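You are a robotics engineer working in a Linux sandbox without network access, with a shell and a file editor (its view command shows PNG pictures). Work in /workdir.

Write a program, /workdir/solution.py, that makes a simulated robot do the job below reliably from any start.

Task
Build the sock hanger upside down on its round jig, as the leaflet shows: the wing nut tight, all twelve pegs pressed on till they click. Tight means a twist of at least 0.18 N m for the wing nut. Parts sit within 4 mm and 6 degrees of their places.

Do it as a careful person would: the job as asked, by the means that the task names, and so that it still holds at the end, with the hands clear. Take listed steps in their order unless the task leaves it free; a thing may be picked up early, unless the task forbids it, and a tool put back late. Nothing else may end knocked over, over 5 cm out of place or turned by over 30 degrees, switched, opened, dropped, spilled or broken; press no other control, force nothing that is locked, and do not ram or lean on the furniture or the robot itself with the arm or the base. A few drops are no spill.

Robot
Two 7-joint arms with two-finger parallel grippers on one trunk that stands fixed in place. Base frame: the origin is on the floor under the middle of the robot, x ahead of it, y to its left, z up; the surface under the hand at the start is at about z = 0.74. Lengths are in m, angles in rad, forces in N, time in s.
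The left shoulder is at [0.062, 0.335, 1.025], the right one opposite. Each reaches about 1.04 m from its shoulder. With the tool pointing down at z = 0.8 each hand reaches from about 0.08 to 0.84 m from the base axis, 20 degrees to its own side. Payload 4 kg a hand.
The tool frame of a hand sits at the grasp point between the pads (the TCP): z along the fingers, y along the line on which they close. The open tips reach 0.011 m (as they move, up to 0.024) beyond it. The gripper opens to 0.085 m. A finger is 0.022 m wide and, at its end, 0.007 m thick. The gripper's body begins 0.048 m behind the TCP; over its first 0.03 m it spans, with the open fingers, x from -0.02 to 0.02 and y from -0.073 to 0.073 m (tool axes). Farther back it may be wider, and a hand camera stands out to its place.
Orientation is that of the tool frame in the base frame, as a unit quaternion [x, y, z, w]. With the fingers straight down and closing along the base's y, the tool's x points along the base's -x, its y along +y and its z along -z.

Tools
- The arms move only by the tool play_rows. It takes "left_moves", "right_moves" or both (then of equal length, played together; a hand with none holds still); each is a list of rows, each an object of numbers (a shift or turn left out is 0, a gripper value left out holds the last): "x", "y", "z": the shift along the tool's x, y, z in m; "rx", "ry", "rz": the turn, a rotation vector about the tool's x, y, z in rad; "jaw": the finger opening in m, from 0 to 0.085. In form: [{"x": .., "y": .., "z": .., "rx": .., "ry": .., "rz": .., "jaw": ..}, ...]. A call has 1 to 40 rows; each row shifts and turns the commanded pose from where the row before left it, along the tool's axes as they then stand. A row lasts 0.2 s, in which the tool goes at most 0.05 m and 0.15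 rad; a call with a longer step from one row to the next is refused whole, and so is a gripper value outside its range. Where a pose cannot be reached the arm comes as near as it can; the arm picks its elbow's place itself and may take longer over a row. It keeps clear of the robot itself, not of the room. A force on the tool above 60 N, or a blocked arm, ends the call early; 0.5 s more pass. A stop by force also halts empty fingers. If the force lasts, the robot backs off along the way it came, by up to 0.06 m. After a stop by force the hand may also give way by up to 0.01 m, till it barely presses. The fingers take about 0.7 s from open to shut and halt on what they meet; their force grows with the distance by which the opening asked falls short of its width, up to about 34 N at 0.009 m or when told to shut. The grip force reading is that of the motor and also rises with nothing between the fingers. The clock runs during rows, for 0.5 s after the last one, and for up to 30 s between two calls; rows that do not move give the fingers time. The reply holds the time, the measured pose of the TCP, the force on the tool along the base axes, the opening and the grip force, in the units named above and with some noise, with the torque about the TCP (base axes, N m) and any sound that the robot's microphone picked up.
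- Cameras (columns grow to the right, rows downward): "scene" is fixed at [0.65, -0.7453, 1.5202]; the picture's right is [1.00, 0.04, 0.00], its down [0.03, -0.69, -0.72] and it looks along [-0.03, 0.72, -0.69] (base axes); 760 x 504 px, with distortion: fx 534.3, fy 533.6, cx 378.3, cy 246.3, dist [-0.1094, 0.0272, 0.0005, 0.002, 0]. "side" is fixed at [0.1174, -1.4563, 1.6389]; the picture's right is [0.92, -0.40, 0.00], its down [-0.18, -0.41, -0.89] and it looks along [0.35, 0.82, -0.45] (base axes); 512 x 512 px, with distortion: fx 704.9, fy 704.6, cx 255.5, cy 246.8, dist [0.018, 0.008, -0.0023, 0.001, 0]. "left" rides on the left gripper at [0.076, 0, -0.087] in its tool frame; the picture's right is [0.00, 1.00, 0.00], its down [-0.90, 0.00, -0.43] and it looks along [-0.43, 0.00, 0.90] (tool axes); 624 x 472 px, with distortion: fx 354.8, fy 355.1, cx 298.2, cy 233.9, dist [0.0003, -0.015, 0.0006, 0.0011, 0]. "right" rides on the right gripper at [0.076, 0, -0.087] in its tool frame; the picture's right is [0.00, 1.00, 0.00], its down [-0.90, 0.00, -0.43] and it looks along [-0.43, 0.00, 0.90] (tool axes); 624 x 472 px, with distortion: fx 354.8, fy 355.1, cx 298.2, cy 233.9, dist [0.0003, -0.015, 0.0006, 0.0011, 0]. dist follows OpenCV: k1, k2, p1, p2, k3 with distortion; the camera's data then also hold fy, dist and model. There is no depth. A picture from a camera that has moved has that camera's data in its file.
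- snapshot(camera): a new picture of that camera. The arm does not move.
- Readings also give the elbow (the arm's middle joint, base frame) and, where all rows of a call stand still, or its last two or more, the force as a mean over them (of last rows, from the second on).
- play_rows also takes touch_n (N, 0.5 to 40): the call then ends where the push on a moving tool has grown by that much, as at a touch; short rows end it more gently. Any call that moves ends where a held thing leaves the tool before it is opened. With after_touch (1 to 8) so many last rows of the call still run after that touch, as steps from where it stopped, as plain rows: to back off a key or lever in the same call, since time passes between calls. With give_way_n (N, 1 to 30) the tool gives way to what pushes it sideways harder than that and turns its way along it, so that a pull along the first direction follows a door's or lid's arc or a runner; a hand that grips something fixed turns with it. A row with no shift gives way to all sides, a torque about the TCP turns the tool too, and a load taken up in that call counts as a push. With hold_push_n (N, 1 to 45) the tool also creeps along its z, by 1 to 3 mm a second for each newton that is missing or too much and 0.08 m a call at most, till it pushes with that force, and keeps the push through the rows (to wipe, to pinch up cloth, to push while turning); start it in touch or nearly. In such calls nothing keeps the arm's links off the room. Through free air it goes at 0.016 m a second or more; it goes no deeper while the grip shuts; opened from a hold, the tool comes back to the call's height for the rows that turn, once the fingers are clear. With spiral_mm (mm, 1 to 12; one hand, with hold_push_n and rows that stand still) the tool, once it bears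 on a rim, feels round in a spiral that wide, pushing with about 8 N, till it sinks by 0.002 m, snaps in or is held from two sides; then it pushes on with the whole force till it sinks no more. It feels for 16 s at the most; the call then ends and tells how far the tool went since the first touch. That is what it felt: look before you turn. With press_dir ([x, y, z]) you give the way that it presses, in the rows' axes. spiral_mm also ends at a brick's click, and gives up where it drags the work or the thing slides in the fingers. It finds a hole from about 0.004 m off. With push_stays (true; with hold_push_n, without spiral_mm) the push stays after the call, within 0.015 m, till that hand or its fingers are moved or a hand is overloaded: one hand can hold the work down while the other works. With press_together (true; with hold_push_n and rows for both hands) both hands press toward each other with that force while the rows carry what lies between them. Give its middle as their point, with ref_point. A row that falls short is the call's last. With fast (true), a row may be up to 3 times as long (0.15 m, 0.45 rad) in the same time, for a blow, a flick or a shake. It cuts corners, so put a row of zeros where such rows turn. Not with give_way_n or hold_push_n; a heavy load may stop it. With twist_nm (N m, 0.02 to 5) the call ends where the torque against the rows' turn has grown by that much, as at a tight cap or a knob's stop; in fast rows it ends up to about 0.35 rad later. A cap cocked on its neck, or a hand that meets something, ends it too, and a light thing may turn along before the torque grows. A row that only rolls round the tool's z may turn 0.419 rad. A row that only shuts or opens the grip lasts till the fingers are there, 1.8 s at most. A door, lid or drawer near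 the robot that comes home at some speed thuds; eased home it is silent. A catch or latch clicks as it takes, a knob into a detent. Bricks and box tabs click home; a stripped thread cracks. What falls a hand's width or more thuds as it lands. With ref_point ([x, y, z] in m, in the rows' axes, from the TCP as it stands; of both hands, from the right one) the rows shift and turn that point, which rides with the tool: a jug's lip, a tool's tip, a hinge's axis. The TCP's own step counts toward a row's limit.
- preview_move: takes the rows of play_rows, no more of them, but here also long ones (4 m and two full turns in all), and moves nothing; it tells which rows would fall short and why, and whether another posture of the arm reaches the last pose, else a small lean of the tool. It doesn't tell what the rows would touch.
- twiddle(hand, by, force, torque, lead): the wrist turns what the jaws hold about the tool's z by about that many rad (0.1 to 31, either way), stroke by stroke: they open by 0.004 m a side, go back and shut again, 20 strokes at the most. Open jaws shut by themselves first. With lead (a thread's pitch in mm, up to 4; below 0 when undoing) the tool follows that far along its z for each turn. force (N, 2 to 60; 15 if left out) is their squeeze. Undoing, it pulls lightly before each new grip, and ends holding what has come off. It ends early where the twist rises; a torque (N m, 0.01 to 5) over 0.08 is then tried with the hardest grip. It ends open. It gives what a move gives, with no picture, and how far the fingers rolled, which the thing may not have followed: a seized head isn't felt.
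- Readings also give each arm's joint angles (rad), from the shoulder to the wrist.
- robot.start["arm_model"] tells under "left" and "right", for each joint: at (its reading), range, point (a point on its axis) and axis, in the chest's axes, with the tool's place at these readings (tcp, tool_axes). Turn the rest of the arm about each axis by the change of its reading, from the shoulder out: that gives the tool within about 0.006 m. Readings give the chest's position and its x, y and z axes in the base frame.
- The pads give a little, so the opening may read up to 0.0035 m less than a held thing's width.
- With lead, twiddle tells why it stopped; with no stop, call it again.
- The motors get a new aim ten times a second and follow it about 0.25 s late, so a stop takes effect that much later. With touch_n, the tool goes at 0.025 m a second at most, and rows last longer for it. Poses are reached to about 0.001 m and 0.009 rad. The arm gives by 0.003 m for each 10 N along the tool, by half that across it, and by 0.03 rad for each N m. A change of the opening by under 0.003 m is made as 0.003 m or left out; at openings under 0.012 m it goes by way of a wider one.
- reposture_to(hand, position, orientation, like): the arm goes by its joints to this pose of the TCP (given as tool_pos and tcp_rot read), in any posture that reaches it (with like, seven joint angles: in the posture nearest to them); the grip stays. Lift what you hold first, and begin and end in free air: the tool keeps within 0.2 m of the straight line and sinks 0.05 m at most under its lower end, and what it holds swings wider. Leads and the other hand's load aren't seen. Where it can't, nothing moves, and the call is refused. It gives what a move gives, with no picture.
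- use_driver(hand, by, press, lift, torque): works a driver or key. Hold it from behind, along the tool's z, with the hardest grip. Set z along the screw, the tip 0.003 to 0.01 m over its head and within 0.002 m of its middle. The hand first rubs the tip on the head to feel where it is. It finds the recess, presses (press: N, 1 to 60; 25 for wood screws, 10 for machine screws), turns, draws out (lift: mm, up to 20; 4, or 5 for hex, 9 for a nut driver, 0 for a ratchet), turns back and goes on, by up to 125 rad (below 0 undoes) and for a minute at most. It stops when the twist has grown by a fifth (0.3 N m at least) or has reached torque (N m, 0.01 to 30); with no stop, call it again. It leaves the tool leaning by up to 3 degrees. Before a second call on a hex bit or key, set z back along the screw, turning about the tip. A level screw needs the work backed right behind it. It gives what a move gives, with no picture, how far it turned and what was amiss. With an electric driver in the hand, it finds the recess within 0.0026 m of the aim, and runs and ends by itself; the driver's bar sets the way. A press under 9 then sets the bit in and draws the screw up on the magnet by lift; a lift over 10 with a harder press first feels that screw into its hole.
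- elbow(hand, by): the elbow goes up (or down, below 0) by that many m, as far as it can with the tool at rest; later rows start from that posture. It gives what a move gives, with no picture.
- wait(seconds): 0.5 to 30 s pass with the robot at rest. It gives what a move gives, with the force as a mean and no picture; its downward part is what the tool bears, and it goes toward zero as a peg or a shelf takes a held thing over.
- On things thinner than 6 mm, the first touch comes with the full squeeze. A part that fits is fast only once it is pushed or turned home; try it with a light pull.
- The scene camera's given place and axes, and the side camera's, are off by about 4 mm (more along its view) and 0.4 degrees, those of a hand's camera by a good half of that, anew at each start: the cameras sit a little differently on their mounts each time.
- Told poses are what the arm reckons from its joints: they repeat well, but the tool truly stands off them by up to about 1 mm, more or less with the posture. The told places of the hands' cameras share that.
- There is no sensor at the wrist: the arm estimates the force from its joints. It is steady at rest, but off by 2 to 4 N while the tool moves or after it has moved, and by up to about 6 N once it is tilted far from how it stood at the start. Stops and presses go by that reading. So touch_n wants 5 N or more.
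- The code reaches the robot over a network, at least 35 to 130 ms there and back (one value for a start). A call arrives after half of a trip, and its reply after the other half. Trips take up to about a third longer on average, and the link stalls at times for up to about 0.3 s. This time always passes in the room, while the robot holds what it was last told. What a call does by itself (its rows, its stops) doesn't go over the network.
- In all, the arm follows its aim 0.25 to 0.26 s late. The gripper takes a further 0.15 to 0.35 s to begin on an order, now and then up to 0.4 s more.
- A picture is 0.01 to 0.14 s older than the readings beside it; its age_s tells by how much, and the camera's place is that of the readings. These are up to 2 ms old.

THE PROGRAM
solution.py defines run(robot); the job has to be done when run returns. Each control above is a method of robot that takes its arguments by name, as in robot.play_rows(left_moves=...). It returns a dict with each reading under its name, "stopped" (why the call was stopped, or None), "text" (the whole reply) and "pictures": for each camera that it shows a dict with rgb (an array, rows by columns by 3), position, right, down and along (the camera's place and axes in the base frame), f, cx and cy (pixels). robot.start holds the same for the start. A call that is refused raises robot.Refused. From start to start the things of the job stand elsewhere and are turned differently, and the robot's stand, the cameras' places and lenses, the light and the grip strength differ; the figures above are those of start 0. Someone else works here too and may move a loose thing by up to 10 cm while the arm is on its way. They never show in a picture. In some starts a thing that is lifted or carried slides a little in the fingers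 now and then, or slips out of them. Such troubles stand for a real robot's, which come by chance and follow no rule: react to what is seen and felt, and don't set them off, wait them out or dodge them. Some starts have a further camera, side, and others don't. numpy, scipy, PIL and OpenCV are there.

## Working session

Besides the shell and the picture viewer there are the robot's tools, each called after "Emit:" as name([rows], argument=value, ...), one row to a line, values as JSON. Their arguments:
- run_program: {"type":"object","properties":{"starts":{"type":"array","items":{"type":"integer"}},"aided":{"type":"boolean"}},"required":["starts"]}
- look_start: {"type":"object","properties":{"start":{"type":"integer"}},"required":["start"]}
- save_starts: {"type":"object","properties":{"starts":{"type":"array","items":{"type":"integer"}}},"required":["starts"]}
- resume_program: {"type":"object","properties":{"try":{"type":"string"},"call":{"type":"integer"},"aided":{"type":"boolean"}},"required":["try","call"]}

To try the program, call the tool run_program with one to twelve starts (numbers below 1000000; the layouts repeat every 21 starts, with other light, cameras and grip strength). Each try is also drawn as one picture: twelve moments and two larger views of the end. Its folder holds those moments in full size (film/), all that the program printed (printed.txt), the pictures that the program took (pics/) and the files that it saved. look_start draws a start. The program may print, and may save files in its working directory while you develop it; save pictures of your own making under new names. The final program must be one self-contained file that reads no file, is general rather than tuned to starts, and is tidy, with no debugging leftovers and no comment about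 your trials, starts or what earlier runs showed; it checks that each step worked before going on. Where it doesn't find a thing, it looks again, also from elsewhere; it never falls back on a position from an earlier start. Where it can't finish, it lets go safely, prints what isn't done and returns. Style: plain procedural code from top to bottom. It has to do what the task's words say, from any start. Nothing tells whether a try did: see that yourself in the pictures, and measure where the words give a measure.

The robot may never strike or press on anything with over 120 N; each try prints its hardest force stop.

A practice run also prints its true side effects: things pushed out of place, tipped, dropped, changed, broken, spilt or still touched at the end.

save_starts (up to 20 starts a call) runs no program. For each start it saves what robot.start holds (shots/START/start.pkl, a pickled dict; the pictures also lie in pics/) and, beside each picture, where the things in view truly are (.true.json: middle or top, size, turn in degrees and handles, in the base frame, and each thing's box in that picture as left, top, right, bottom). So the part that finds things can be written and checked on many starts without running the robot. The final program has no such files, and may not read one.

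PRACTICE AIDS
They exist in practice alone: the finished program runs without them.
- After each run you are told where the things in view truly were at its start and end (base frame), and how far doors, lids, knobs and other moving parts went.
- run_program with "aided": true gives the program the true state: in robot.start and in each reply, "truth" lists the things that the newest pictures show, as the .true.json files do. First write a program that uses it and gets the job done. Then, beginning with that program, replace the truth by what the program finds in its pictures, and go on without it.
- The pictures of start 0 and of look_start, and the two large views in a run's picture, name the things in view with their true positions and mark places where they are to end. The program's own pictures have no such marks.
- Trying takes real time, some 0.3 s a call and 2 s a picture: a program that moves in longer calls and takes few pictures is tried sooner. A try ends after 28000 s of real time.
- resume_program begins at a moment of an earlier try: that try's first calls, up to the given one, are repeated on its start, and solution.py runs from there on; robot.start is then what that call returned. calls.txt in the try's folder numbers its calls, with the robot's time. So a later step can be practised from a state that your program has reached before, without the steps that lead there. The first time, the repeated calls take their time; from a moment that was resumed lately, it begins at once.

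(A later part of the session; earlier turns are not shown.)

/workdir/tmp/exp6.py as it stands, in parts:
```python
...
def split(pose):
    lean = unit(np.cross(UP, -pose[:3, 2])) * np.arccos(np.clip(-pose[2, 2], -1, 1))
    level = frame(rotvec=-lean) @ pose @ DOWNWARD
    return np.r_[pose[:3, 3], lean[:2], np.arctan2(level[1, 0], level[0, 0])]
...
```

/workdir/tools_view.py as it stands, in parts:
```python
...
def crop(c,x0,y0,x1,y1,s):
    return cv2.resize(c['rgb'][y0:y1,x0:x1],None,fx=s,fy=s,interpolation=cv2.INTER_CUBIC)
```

Emit:
run_program(starts=[134,135,136,137,138,139,140,141,142,143,144,145])

```text
start 134: the program ran to its end; ended at 1297 s after 696 calls; force stops 0; side effects: none; picture: runs/051_start134/film.png
truly, at the start (base frame, m): hanger arm middle [0.535, 0.233, 0.75], turned 93.0 degrees; hanger arm middle [0.581, 0.279, 0.75], turned 89.0 degrees; hanger arm middle [0.638, 0.25, 0.75], turned 90.0 degrees; hanger arm middle [0.684, 0.248, 0.75], turned 99.0 degrees; hanger arm middle [0.856, 0.159, 0.75], turned 109.0 degrees; hanger arm middle [0.758, 0.259, 0.75], turned 89.0 degrees; hub cover middle [0.819, -0.248, 0.744], turned -72.0 degrees; hanger peg middle [0.555, -0.218, 0.784], turned -90.0 degrees; hanger peg middle [0.555, -0.266, 0.784], turned -90.0 degrees; hanger peg middle [0.555, -0.314, 0.784], turned -90.0 degrees; hanger peg middle [0.555, -0.362, 0.784], turned -90.0 degrees; hanger peg middle [0.61, -0.218, 0.784], turned -90.0 degrees; hanger peg middle [0.61, -0.266, 0.784], turned -90.0 degrees; hanger peg middle [0.61, -0.314, 0.784], turned -90.0 degrees; hanger peg middle [0.61, -0.362, 0.784], turned -90.0 degrees; hanger peg middle [0.665, -0.218, 0.784], turned -90.0 degrees
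truly, at the end (base frame, m): hanger arm middle [0.681, -0.083, 0.833], turned -93.0 degrees; hanger arm middle [0.612, -0.038, 0.833], turned -153.0 degrees; hanger arm middle [0.758, 0.036, 0.833], turned 27.0 degrees; hanger arm middle [0.754, -0.045, 0.833], turned -33.0 degrees; hanger arm middle [0.617, 0.044, 0.833], turned 147.0 degrees; hanger arm middle [0.689, 0.081, 0.833], turned 87.0 degrees; hub cover middle [0.685, -0.001, 0.838], turned -8.0 degrees; hanger peg middle [0.756, -0.047, 0.868], turned 147.0 degrees; hanger peg middle [0.611, -0.039, 0.868], turned 26.0 degrees; hanger peg middle [0.692, 0.135, 0.868], turned 88.0 degrees; hanger peg middle [0.564, -0.063, 0.868], turned 27.0 degrees; hanger peg middle [0.689, 0.083, 0.868], turned -92.0 degrees; hanger peg middle [0.68, -0.085, 0.868], turned 87.0 degrees; hanger peg middle [0.8, -0.075, 0.868], turned 147.0 degrees; hanger peg middle [0.678, -0.137, 0.868], turned 87.0 degrees; hanger peg middle [0.76, 0.037, 0.868], turned -153.0 degrees
loss 134;

start 135: the program ran to its end; ended at 1212 s after 642 calls; force stops 0; side effects: none; picture: runs/051_start135/film.png
truly, at the start (base frame, m): hanger arm middle [0.524, 0.225, 0.75], turned 82.0 degrees; hanger arm middle [0.581, 0.253, 0.75], turned 100.0 degrees; hanger arm middle [0.631, 0.256, 0.75], turned 84.0 degrees; hanger arm middle [0.685, 0.302, 0.75], turned 95.0 degrees; hanger arm middle [0.833, 0.213, 0.75], turned 88.0 degrees; hanger arm middle [0.914, 0.219, 0.75], turned 109.0 degrees; hub cover middle [0.746, -0.212, 0.744], turned -94.0 degrees; hanger peg middle [0.555, -0.218, 0.784], turned -90.0 degrees; hanger peg middle [0.555, -0.266, 0.784], turned -90.0 degrees; hanger peg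 middle [0.555, -0.314, 0.784], turned -90.0 degrees; hanger peg middle [0.555, -0.362, 0.784], turned -90.0 degrees; hanger peg middle [0.61, -0.218, 0.784], turned -90.0 degrees; hanger peg middle [0.61, -0.266, 0.784], turned -90.0 degrees; hanger peg middle [0.61, -0.314, 0.784], turned -90.0 degrees; hanger peg middle [0.61, -0.362, 0.784], turned -90.0 degrees; hanger peg middle [0.665, -0.218, 0.784], turned -90.0 degrees
truly, at the end (base frame, m): hanger arm middle [0.755, -0.044, 0.833], turned -31.0 degrees; hanger arm middle [0.614, -0.043, 0.833], turned -150.0 degrees; hanger arm middle [0.685, 0.079, 0.833], turned 89.0 degrees; hanger arm middle [0.756, 0.038, 0.833], turned 29.0 degrees; hanger arm middle [0.684, -0.084, 0.833], turned -90.0 degrees; hanger arm middle [0.614, 0.04, 0.833], turned 149.0 degrees; hub cover middle [0.685, -0.003, 0.838], turned -37.0 degrees; hanger peg middle [0.685, 0.081, 0.868], turned 90.0 degrees; hanger peg middle [0.612, -0.044, 0.868], turned -151.0 degrees; hanger peg middle [0.686, 0.133, 0.868], turned 90.0 degrees; hanger peg middle [0.567, -0.07, 0.868], turned -150.0 degrees; hanger peg middle [0.757, -0.045, 0.868], turned 149.0 degrees; hanger peg middle [0.613, 0.041, 0.868], turned -32.0 degrees; hanger peg middle [0.801, -0.072, 0.868], turned -31.0 degrees; hanger peg middle [0.568, 0.069, 0.868], turned -32.0 degrees; hanger peg middle [0.758, 0.039, 0.868], turned 29.0 degrees

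start 136: the program ran to its end; ended at 1284 s after 723 calls; force stops 0; side effects: none; picture: runs/051_start136/film.png
truly, at the start (base frame, m): hanger arm middle [0.512, 0.281, 0.75], turned 97.0 degrees; hanger arm middle [0.584, 0.262, 0.75], turned 81.0 degrees; hanger arm middle [0.637, 0.308, 0.75], turned 94.0 degrees; hanger arm middle [0.685, 0.314, 0.75], turned 87.0 degrees; hanger arm middle [0.811, 0.203, 0.75], turned 88.0 degrees; hanger arm middle [0.752, 0.328, 0.75], turned 92.0 degrees; hub cover middle [0.846, -0.107, 0.744], turned -73.0 degrees; hanger peg middle [0.555, -0.218, 0.784], turned -90.0 degrees; hanger peg middle [0.555, -0.266, 0.784], turned -90.0 degrees; hanger peg middle [0.555, -0.314, 0.784], turned -90.0 degrees; hanger peg middle [0.555, -0.362, 0.784], turned -90.0 degrees; hanger peg middle [0.61, -0.218, 0.784], turned -90.0 degrees; hanger peg middle [0.61, -0.266, 0.784], turned -90.0 degrees; hanger peg middle [0.61, -0.314, 0.784], turned -90.0 degrees; hanger peg middle [0.61, -0.362, 0.784], turned -90.0 degrees; hanger peg middle [0.665, -0.218, 0.784], turned -90.0 degrees
truly, at the end (base frame, m): hanger arm middle [0.69, 0.081, 0.833], turned 86.0 degrees; hanger arm middle [0.754, -0.046, 0.833], turned -34.0 degrees; hanger arm middle [0.759, 0.035, 0.833], turned 25.0 degrees; hanger arm middle [0.68, -0.082, 0.833], turned -94.0 degrees; hanger arm middle [0.617, 0.045, 0.833], turned 146.0 degrees; hanger arm middle [0.612, -0.037, 0.833], turned -153.0 degrees; hub cover middle [0.686, -0.001, 0.838], turned -112.0 degrees; hanger peg middle [0.755, -0.047, 0.868], turned 146.0 degrees; hanger peg middle [0.61, -0.038, 0.868], turned -153.0 degrees; hanger peg middle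 [0.798, -0.076, 0.868], turned -35.0 degrees; hanger peg middle [0.564, -0.062, 0.868], turned -153.0 degrees; hanger peg middle [0.691, 0.083, 0.868], turned 86.0 degrees; hanger peg middle [0.68, -0.084, 0.868], turned 86.0 degrees; hanger peg middle [0.694, 0.135, 0.868], turned -93.0 degrees; hanger peg middle [0.677, -0.136, 0.868], turned 86.0 degrees; hanger peg middle [0.761, 0.036, 0.868], turned 25.0 degrees
loss 161;

start 137: the program ran to its end; ended at 1263 s after 687 calls; force stops 0; side effects: none; picture: runs/051_start137/film.png
truly, at the start (base frame, m): hanger arm middle [0.524, 0.251, 0.75], turned 83.0 degrees; hanger arm middle [0.579, 0.256, 0.75], turned 96.0 degrees; hanger arm middle [0.636, 0.216, 0.75], turned 85.0 degrees; hanger arm middle [0.684, 0.273, 0.75], turned 92.0 degrees; hanger arm middle [0.726, 0.254, 0.75], turned 82.0 degrees; hanger arm middle [0.836, 0.307, 0.75], turned 55.0 degrees; hub cover middle [0.783, -0.205, 0.744], turned -118.0 degrees; hanger peg middle [0.555, -0.218, 0.784], turned -90.0 degrees; hanger peg middle [0.555, -0.266, 0.784], turned -90.0 degrees; hanger peg middle [0.555, -0.314, 0.784], turned -90.0 degrees; hanger peg middle [0.555, -0.362, 0.784], turned -90.0 degrees; hanger peg middle [0.61, -0.218, 0.784], turned -90.0 degrees; hanger peg middle [0.61, -0.266, 0.784], turned -90.0 degrees; hanger peg middle [0.61, -0.314, 0.784], turned -90.0 degrees; hanger peg middle [0.61, -0.362, 0.784], turned -90.0 degrees; hanger peg middle [0.665, -0.218, 0.784], turned -90.0 degrees
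truly, at the end (base frame, m): hanger arm middle [0.612, -0.036, 0.833], turned -154.0 degrees; hanger arm middle [0.69, 0.081, 0.833], turned 86.0 degrees; hanger arm middle [0.753, -0.045, 0.833], turned -33.0 degrees; hanger arm middle [0.679, -0.082, 0.833], turned -94.0 degrees; hanger arm middle [0.759, 0.036, 0.833], turned 26.0 degrees; hanger arm middle [0.617, 0.044, 0.833], turned 147.0 degrees; hub cover middle [0.685, 0.0, 0.838], turned -61.0 degrees; hanger peg middle [0.755, -0.046, 0.868], turned -34.0 degrees; hanger peg middle [0.61, -0.037, 0.868], turned -154.0 degrees; hanger peg middle [0.798, -0.075, 0.868], turned 146.0 degrees; hanger peg middle [0.563, -0.061, 0.868], turned 26.0 degrees; hanger peg middle [0.69, 0.084, 0.868], turned -93.0 degrees; hanger peg middle [0.679, -0.084, 0.868], turned 86.0 degrees; hanger peg middle [0.693, 0.135, 0.868], turned -92.0 degrees; hanger peg middle [0.675, -0.136, 0.868], turned -93.0 degrees; hanger peg middle [0.76, 0.037, 0.868], turned 26.0 degrees

start 138: the program ran to its end; ended at 1249 s after 701 calls; force stops 0; side effects: none; picture: runs/051_start138/film.png
truly, at the start (base frame, m): hanger arm middle [0.522, 0.28, 0.75], turned 91.0 degrees; hanger arm middle [0.57, 0.232, 0.75], turned 79.0 degrees; hanger arm middle [0.627, 0.244, 0.75], turned 88.0 degrees; hanger arm middle [0.674, 0.235, 0.75], turned 79.0 degrees; hanger arm middle [0.831, 0.178, 0.75], turned 74.0 degrees; hanger arm middle [0.75, 0.278, 0.75], turned 64.0 degrees; hub cover middle [0.873, -0.162, 0.744], turned -80.0 degrees; hanger peg middle [0.555, -0.218, 0.784], turned -90.0 degrees; hanger peg middle [0.555, -0.266, 0.784], turned -90.0 degrees; hanger peg middle [0.555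, -0.314, 0.784], turned -90.0 degrees; hanger peg middle [0.555, -0.362, 0.784], turned -90.0 degrees; hanger peg middle [0.61, -0.218, 0.784], turned -90.0 degrees; hanger peg middle [0.61, -0.266, 0.784], turned -90.0 degrees; hanger peg middle [0.61, -0.314, 0.784], turned -90.0 degrees; hanger peg middle [0.61, -0.362, 0.784], turned -90.0 degrees; hanger peg middle [0.665, -0.218, 0.784], turned -90.0 degrees
truly, at the end (base frame, m): hanger arm middle [0.681, -0.081, 0.833], turned -93.0 degrees; hanger arm middle [0.754, -0.043, 0.833], turned -32.0 degrees; hanger arm middle [0.612, -0.037, 0.833], turned -152.0 degrees; hanger arm middle [0.689, 0.083, 0.833], turned 87.0 degrees; hanger arm middle [0.616, 0.045, 0.833], turned 147.0 degrees; hanger arm middle [0.758, 0.039, 0.833], turned 28.0 degrees; hub cover middle [0.686, 0.001, 0.838], turned -51.0 degrees; hanger peg middle [0.756, -0.044, 0.868], turned 147.0 degrees; hanger peg middle [0.611, -0.038, 0.868], turned -153.0 degrees; hanger peg middle [0.8, -0.072, 0.868], turned -33.0 degrees; hanger peg middle [0.564, -0.062, 0.868], turned 28.0 degrees; hanger peg middle [0.689, 0.085, 0.868], turned 88.0 degrees; hanger peg middle [0.681, -0.082, 0.868], turned -93.0 degrees; hanger peg middle [0.691, 0.137, 0.868], turned 88.0 degrees; hanger peg middle [0.678, -0.135, 0.868], turned 86.0 degrees; hanger peg middle [0.759, 0.04, 0.868], turned 28.0 degrees

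start 139: the program ran to its end; ended at 2130 s after 933 calls; force stops 0; side effects: none; picture: runs/051_start139/film.png
truly, at the start (base frame, m): hanger arm middle [0.511, 0.324, 0.75], turned 93.0 degrees; hanger arm middle [0.581, 0.201, 0.75], turned 79.0 degrees; hanger arm middle [0.637, 0.213, 0.75], turned 86.0 degrees; hanger arm middle [0.686, 0.241, 0.75], turned 96.0 degrees; hanger arm middle [0.732, 0.228, 0.75], turned 97.0 degrees; hanger arm middle [0.82, 0.202, 0.75], turned 76.0 degrees; hub cover middle [0.753, -0.165, 0.744], turned -89.0 degrees; hanger peg middle [0.555, -0.218, 0.784], turned -90.0 degrees; hanger peg middle [0.555, -0.266, 0.784], turned -90.0 degrees; hanger peg middle [0.555, -0.314, 0.784], turned -90.0 degrees; hanger peg middle [0.555, -0.362, 0.784], turned -90.0 degrees; hanger peg middle [0.61, -0.218, 0.784], turned -90.0 degrees; hanger peg middle [0.61, -0.266, 0.784], turned -90.0 degrees; hanger peg middle [0.61, -0.314, 0.784], turned -90.0 degrees; hanger peg middle [0.61, -0.362, 0.784], turned -90.0 degrees; hanger peg middle [0.665, -0.218, 0.784], turned -90.0 degrees
truly, at the end (base frame, m): hanger arm middle [0.753, -0.043, 0.833], turned -33.0 degrees; hanger arm middle [0.612, -0.035, 0.833], turned -153.0 degrees; hanger arm middle [0.688, 0.083, 0.833], turned 87.0 degrees; hanger arm middle [0.758, 0.039, 0.833], turned 27.0 degrees; hanger arm middle [0.616, 0.046, 0.833], turned 147.0 degrees; hanger arm middle [0.681, -0.08, 0.833], turned -92.0 degrees; hub cover middle [0.684, 0.001, 0.838], turned -147.0 degrees; hanger peg middle [0.688, 0.085, 0.868], turned 87.0 degrees; hanger peg middle [0.681, -0.082, 0.868], turned 87.0 degrees; hanger peg middle [0.69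, 0.137, 0.868], turned 88.0 degrees; hanger peg middle [0.679, -0.134, 0.868], turned -92.0 degrees; hanger peg middle [0.563, -0.06, 0.868], turned -153.0 degrees; hanger peg middle [0.614, 0.047, 0.868], turned 147.0 degrees; hanger peg middle [0.806, 0.064, 0.868], turned 28.0 degrees; hanger peg middle [0.57, 0.075, 0.868], turned -33.0 degrees; hanger peg middle [0.759, 0.04, 0.869], turned 27.0 degrees
loss 461; loss 706; loss 724; loss 741; loss 779; loss 790; loss 807; loss 855; loss 882;

start 140: the program ran to its end; ended at 1448 s after 746 calls; force stops 0; side effects: none; picture: runs/051_start140/film.png
truly, at the start (base frame, m): hanger arm middle [0.542, 0.323, 0.75], turned 88.0 degrees; hanger arm middle [0.582, 0.169, 0.75], turned 101.0 degrees; hanger arm middle [0.609, 0.32, 0.75], turned 71.0 degrees; hanger arm middle [0.683, 0.251, 0.75], turned 96.0 degrees; hanger arm middle [0.862, 0.148, 0.75], turned 59.0 degrees; hanger arm middle [0.742, 0.255, 0.75], turned 107.0 degrees; hub cover middle [0.766, -0.198, 0.744], turned -98.0 degrees; hanger peg middle [0.555, -0.218, 0.784], turned -90.0 degrees; hanger peg middle [0.555, -0.266, 0.784], turned -90.0 degrees; hanger peg middle [0.555, -0.314, 0.784], turned -90.0 degrees; hanger peg middle [0.555, -0.362, 0.784], turned -90.0 degrees; hanger peg middle [0.61, -0.218, 0.784], turned -90.0 degrees; hanger peg middle [0.61, -0.266, 0.784], turned -90.0 degrees; hanger peg middle [0.61, -0.314, 0.784], turned -90.0 degrees; hanger peg middle [0.61, -0.362, 0.784], turned -90.0 degrees; hanger peg middle [0.665, -0.218, 0.784], turned -90.0 degrees
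truly, at the end (base frame, m): hanger arm middle [0.757, 0.039, 0.833], turned 29.0 degrees; hanger arm middle [0.686, 0.081, 0.833], turned 90.0 degrees; hanger arm middle [0.755, -0.044, 0.833], turned -32.0 degrees; hanger arm middle [0.613, -0.039, 0.833], turned -152.0 degrees; hanger arm middle [0.684, -0.083, 0.833], turned -91.0 degrees; hanger arm middle [0.615, 0.042, 0.833], turned 149.0 degrees; hub cover middle [0.685, -0.001, 0.838], turned -41.0 degrees; hanger peg middle [0.569, 0.07, 0.868], turned -30.0 degrees; hanger peg middle [0.683, -0.085, 0.868], turned -91.0 degrees; hanger peg middle [0.565, -0.065, 0.868], turned 28.0 degrees; hanger peg middle [0.682, -0.137, 0.868], turned 88.0 degrees; hanger peg middle [0.686, 0.083, 0.868], turned -90.0 degrees; hanger peg middle [0.613, 0.043, 0.868], turned -31.0 degrees; hanger peg middle [0.804, 0.065, 0.868], turned 29.0 degrees; hanger peg middle [0.686, 0.135, 0.868], turned -89.0 degrees; hanger peg middle [0.758, 0.04, 0.868], turned -152.0 degrees
loss 391; loss 536; loss 639; loss 657;

start 141: the program ran to its end; ended at 1430 s after 748 calls; force stops 0; side effects: none; picture: runs/051_start141/film.png
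truly, at the start (base frame, m): hanger arm middle [0.514, 0.293, 0.75], turned 95.0 degrees; hanger arm middle [0.578, 0.218, 0.75], turned 79.0 degrees; hanger arm middle [0.627, 0.262, 0.75], turned 94.0 degrees; hanger arm middle [0.666, 0.241, 0.75], turned 88.0 degrees; hanger arm middle [0.731, 0.251, 0.75], turned 86.0 degrees; hanger arm middle [0.767, 0.257, 0.75], turned 91.0 degrees; hub cover middle [0.859, -0.24, 0.744], turned -87.0 degrees; hanger peg middle [0.555, -0.218, 0.784], turned -90.0 degrees; hanger peg middle [0.555, -0.266, 0.784], turned -90.0 degrees; hanger peg middle [0.555, -0.314, 0.784], turned -90.0 degrees; hanger peg middle [0.555, -0.362, 0.784], turned -90.0 degrees; hanger peg middle [0.61, -0.218, 0.784], turned -90.0 degrees; hanger peg middle [0.61, -0.266, 0.784], turned -90.0 degrees; hanger peg middle [0.61, -0.314, 0.784], turned -90.0 degrees; hanger peg middle [0.61, -0.362, 0.784], turned -90.0 degrees; hanger peg middle [0.665, -0.218, 0.784], turned -90.0 degrees
truly, at the end (base frame, m): hanger arm middle [0.757, -0.038, 0.833], turned -29.0 degrees; hanger arm middle [0.684, 0.083, 0.833], turned 91.0 degrees; hanger arm middle [0.615, -0.039, 0.833], turned -150.0 degrees; hanger arm middle [0.756, 0.044, 0.833], turned 31.0 degrees; hanger arm middle [0.615, 0.043, 0.833], turned 150.0 degrees; hanger arm middle [0.687, -0.08, 0.833], turned -89.0 degrees; hub cover middle [0.685, 0.001, 0.838], turned -54.0 degrees; hanger peg middle [0.684, 0.085, 0.868], turned -88.0 degrees; hanger peg middle [0.613, -0.041, 0.868], turned -149.0 degrees; hanger peg middle [0.682, 0.138, 0.868], turned 92.0 degrees; hanger peg middle [0.568, -0.067, 0.868], turned 30.0 degrees; hanger peg middle [0.758, -0.039, 0.869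], turned 151.0 degrees; hanger peg middle [0.613, 0.044, 0.868], turned -29.0 degrees; hanger peg middle [0.804, -0.064, 0.868], turned 150.0 degrees; hanger peg middle [0.568, 0.07, 0.868], turned -29.0 degrees; hanger peg middle [0.757, 0.045, 0.868], turned 32.0 degrees
loss 36;

start 142: the program ran to its end; ended at 1389 s after 726 calls; force stops 0; side effects: none; picture: runs/051_start142/film.png
truly, at the start (base frame, m): hanger arm middle [0.534, 0.286, 0.75], turned 82.0 degrees; hanger arm middle [0.58, 0.286, 0.75], turned 93.0 degrees; hanger arm middle [0.625, 0.242, 0.75], turned 81.0 degrees; hanger arm middle [0.682, 0.277, 0.75], turned 98.0 degrees; hanger arm middle [0.731, 0.205, 0.75], turned 85.0 degrees; hanger arm middle [0.861, 0.24, 0.75], turned 121.0 degrees; hub cover middle [0.822, -0.205, 0.744], turned -99.0 degrees; hanger peg middle [0.555, -0.218, 0.784], turned -90.0 degrees; hanger peg middle [0.555, -0.266, 0.784], turned -90.0 degrees; hanger peg middle [0.555, -0.314, 0.784], turned -90.0 degrees; hanger peg middle [0.555, -0.362, 0.784], turned -90.0 degrees; hanger peg middle [0.61, -0.218, 0.784], turned -90.0 degrees; hanger peg middle [0.61, -0.266, 0.784], turned -90.0 degrees; hanger peg middle [0.61, -0.314, 0.784], turned -90.0 degrees; hanger peg middle [0.61, -0.362, 0.784], turned -90.0 degrees; hanger peg middle [0.665, -0.218, 0.784], turned -90.0 degrees
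truly, at the end (base frame, m): hanger arm middle [0.757, 0.039, 0.833], turned 28.0 degrees; hanger arm middle [0.754, -0.043, 0.833], turned -32.0 degrees; hanger arm middle [0.686, 0.082, 0.833], turned 89.0 degrees; hanger arm middle [0.613, -0.039, 0.833], turned -152.0 degrees; hanger arm middle [0.682, -0.081, 0.833], turned -92.0 degrees; hanger arm middle [0.615, 0.043, 0.833], turned 148.0 degrees; hub cover middle [0.685, 0.0, 0.838], turned -44.0 degrees; hanger peg middle [0.756, -0.044, 0.868], turned -33.0 degrees; hanger peg middle [0.611, -0.039, 0.868], turned -152.0 degrees; hanger peg middle [0.687, 0.136, 0.868], turned 89.0 degrees; hanger peg middle [0.565, -0.064, 0.868], turned 28.0 degrees; hanger peg middle [0.686, 0.084, 0.868], turned -90.0 degrees; hanger peg middle [0.614, 0.044, 0.868], turned -32.0 degrees; hanger peg middle [0.8, -0.072, 0.868], turned -32.0 degrees; hanger peg middle [0.68, -0.136, 0.868], turned -92.0 degrees; hanger peg middle [0.759, 0.04, 0.868], turned 28.0 degrees
loss 30; loss 134;

start 143: the program ran to its end; ended at 1314 s after 714 calls; force stops 0; side effects: none; picture: runs/051_start143/film.png
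truly, at the start (base frame, m): hanger arm middle [0.534, 0.227, 0.75], turned 80.0 degrees; hanger arm middle [0.592, 0.249, 0.75], turned 94.0 degrees; hanger arm middle [0.637, 0.293, 0.75], turned 85.0 degrees; hanger arm middle [0.674, 0.249, 0.75], turned 91.0 degrees; hanger arm middle [0.715, 0.302, 0.75], turned 84.0 degrees; hanger arm middle [0.846, 0.299, 0.75], turned 69.0 degrees; hub cover middle [0.775, -0.2, 0.744], turned -103.0 degrees; hanger peg middle [0.555, -0.218, 0.784], turned -90.0 degrees; hanger peg middle [0.555, -0.266, 0.784], turned -90.0 degrees; hanger peg middle [0.555, -0.314, 0.784], turned -90.0 degrees; hanger peg middle [0.555, -0.362, 0.784], turned -90.0 degrees; hanger peg middle [0.61, -0.218, 0.784], turned -90.0 degrees; hanger peg middle [0.61, -0.266, 0.784], turned -90.0 degrees; hanger peg middle [0.61, -0.314, 0.784], turned -90.0 degrees; hanger peg middle [0.61, -0.362, 0.784], turned -90.0 degrees; hanger peg middle [0.665, -0.218, 0.784], turned -90.0 degrees
truly, at the end (base frame, m): hanger arm middle [0.758, 0.035, 0.833], turned 26.0 degrees; hanger arm middle [0.69, 0.08, 0.833], turned 86.0 degrees; hanger arm middle [0.681, -0.084, 0.833], turned -92.0 degrees; hanger arm middle [0.753, -0.046, 0.833], turned -33.0 degrees; hanger arm middle [0.612, -0.038, 0.833], turned -154.0 degrees; hanger arm middle [0.617, 0.044, 0.833], turned 146.0 degrees; hub cover middle [0.684, -0.001, 0.838], turned -46.0 degrees; hanger peg middle [0.755, -0.047, 0.868], turned -33.0 degrees; hanger peg middle [0.61, -0.039, 0.868], turned -154.0 degrees; hanger peg middle [0.799, -0.076, 0.868], turned -34.0 degrees; hanger peg middle [0.562, -0.062, 0.868], turned 27.0 degrees; hanger peg middle [0.69, 0.082, 0.868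], turned -94.0 degrees; hanger peg middle [0.681, -0.086, 0.868], turned -93.0 degrees; hanger peg middle [0.693, 0.134, 0.868], turned -93.0 degrees; hanger peg middle [0.678, -0.138, 0.868], turned 87.0 degrees; hanger peg middle [0.76, 0.036, 0.868], turned 27.0 degrees
loss 137;

start 144: the program ran to its end; ended at 1174 s after 632 calls; force stops 0; side effects: none; picture: runs/051_start144/film.png
truly, at the start (base frame, m): hanger arm middle [0.529, 0.298, 0.75], turned 84.0 degrees; hanger arm middle [0.584, 0.292, 0.75], turned 90.0 degrees; hanger arm middle [0.621, 0.295, 0.75], turned 94.0 degrees; hanger arm middle [0.675, 0.243, 0.75], turned 83.0 degrees; hanger arm middle [0.723, 0.246, 0.75], turned 91.0 degrees; hanger arm middle [0.768, 0.252, 0.75], turned 91.0 degrees; hub cover middle [0.801, -0.237, 0.744], turned -90.0 degrees; hanger peg middle [0.555, -0.218, 0.784], turned -90.0 degrees; hanger peg middle [0.555, -0.266, 0.784], turned -90.0 degrees; hanger peg middle [0.555, -0.314, 0.784], turned -90.0 degrees; hanger peg middle [0.555, -0.362, 0.784], turned -90.0 degrees; hanger peg middle [0.61, -0.218, 0.784], turned -90.0 degrees; hanger peg middle [0.61, -0.266, 0.784], turned -90.0 degrees; hanger peg middle [0.61, -0.314, 0.784], turned -90.0 degrees; hanger peg middle [0.61, -0.362, 0.784], turned -90.0 degrees; hanger peg middle [0.665, -0.218, 0.784], turned -90.0 degrees
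truly, at the end (base frame, m): hanger arm middle [0.687, 0.082, 0.833], turned 88.0 degrees; hanger arm middle [0.682, -0.082, 0.833], turned -92.0 degrees; hanger arm middle [0.611, -0.036, 0.833], turned -154.0 degrees; hanger arm middle [0.753, -0.045, 0.833], turned -34.0 degrees; hanger arm middle [0.757, 0.038, 0.833], turned 27.0 degrees; hanger arm middle [0.616, 0.045, 0.833], turned 147.0 degrees; hub cover middle [0.685, 0.0, 0.838], turned -63.0 degrees; hanger peg middle [0.754, -0.046, 0.868], turned 147.0 degrees; hanger peg middle [0.61, -0.037, 0.868], turned -154.0 degrees; hanger peg middle [0.798, -0.075, 0.868], turned 148.0 degrees; hanger peg middle [0.563, -0.06, 0.868], turned -154.0 degrees; hanger peg middle [0.687, 0.084, 0.868], turned 88.0 degrees; hanger peg middle [0.682, -0.083, 0.868], turned 89.0 degrees; hanger peg middle [0.689, 0.136, 0.868], turned -91.0 degrees; hanger peg middle [0.68, -0.136, 0.868], turned -92.0 degrees; hanger peg middle [0.759, 0.038, 0.868], turned 26.0 degrees
loss 70;

start 145: the program ran to its end; ended at 1328 s after 711 calls; force stops 0; side effects: none; picture: runs/051_start145/film.png
truly, at the start (base frame, m): hanger arm middle [0.528, 0.202, 0.75], turned 102.0 degrees; hanger arm middle [0.585, 0.319, 0.75], turned 92.0 degrees; hanger arm middle [0.64, 0.288, 0.75], turned 89.0 degrees; hanger arm middle [0.689, 0.24, 0.75], turned 90.0 degrees; hanger arm middle [0.832, 0.277, 0.75], turned 109.0 degrees; hanger arm middle [0.728, 0.305, 0.75], turned 82.0 degrees; hub cover middle [0.838, -0.097, 0.744], turned -70.0 degrees; hanger peg middle [0.555, -0.218, 0.784], turned -90.0 degrees; hanger peg middle [0.555, -0.266, 0.784], turned -90.0 degrees; hanger peg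 middle [0.555, -0.314, 0.784], turned -90.0 degrees; hanger peg middle [0.555, -0.362, 0.784], turned -90.0 degrees; hanger peg middle [0.61, -0.218, 0.784], turned -90.0 degrees; hanger peg middle [0.61, -0.266, 0.784], turned -90.0 degrees; hanger peg middle [0.61, -0.314, 0.784], turned -90.0 degrees; hanger peg middle [0.61, -0.362, 0.784], turned -90.0 degrees; hanger peg middle [0.665, -0.218, 0.784], turned -90.0 degrees
truly, at the end (base frame, m): hanger arm middle [0.613, -0.037, 0.833], turned -152.0 degrees; hanger arm middle [0.681, -0.08, 0.833], turned -92.0 degrees; hanger arm middle [0.754, -0.043, 0.833], turned -33.0 degrees; hanger arm middle [0.689, 0.083, 0.833], turned 87.0 degrees; hanger arm middle [0.616, 0.046, 0.833], turned 147.0 degrees; hanger arm middle [0.757, 0.04, 0.833], turned 28.0 degrees; hub cover middle [0.685, 0.002, 0.838], turned 13.0 degrees; hanger peg middle [0.755, -0.044, 0.868], turned 147.0 degrees; hanger peg middle [0.611, -0.037, 0.868], turned -152.0 degrees; hanger peg middle [0.799, -0.072, 0.868], turned 147.0 degrees; hanger peg middle [0.565, -0.062, 0.868], turned -152.0 degrees; hanger peg middle [0.689, 0.085, 0.868], turned -91.0 degrees; hanger peg middle [0.681, -0.082, 0.868], turned -93.0 degrees; hanger peg middle [0.691, 0.137, 0.868], turned -92.0 degrees; hanger peg middle [0.679, -0.134, 0.868], turned 87.0 degrees; hanger peg middle [0.759, 0.041, 0.868], turned 28.0 degrees
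loss 151;
```

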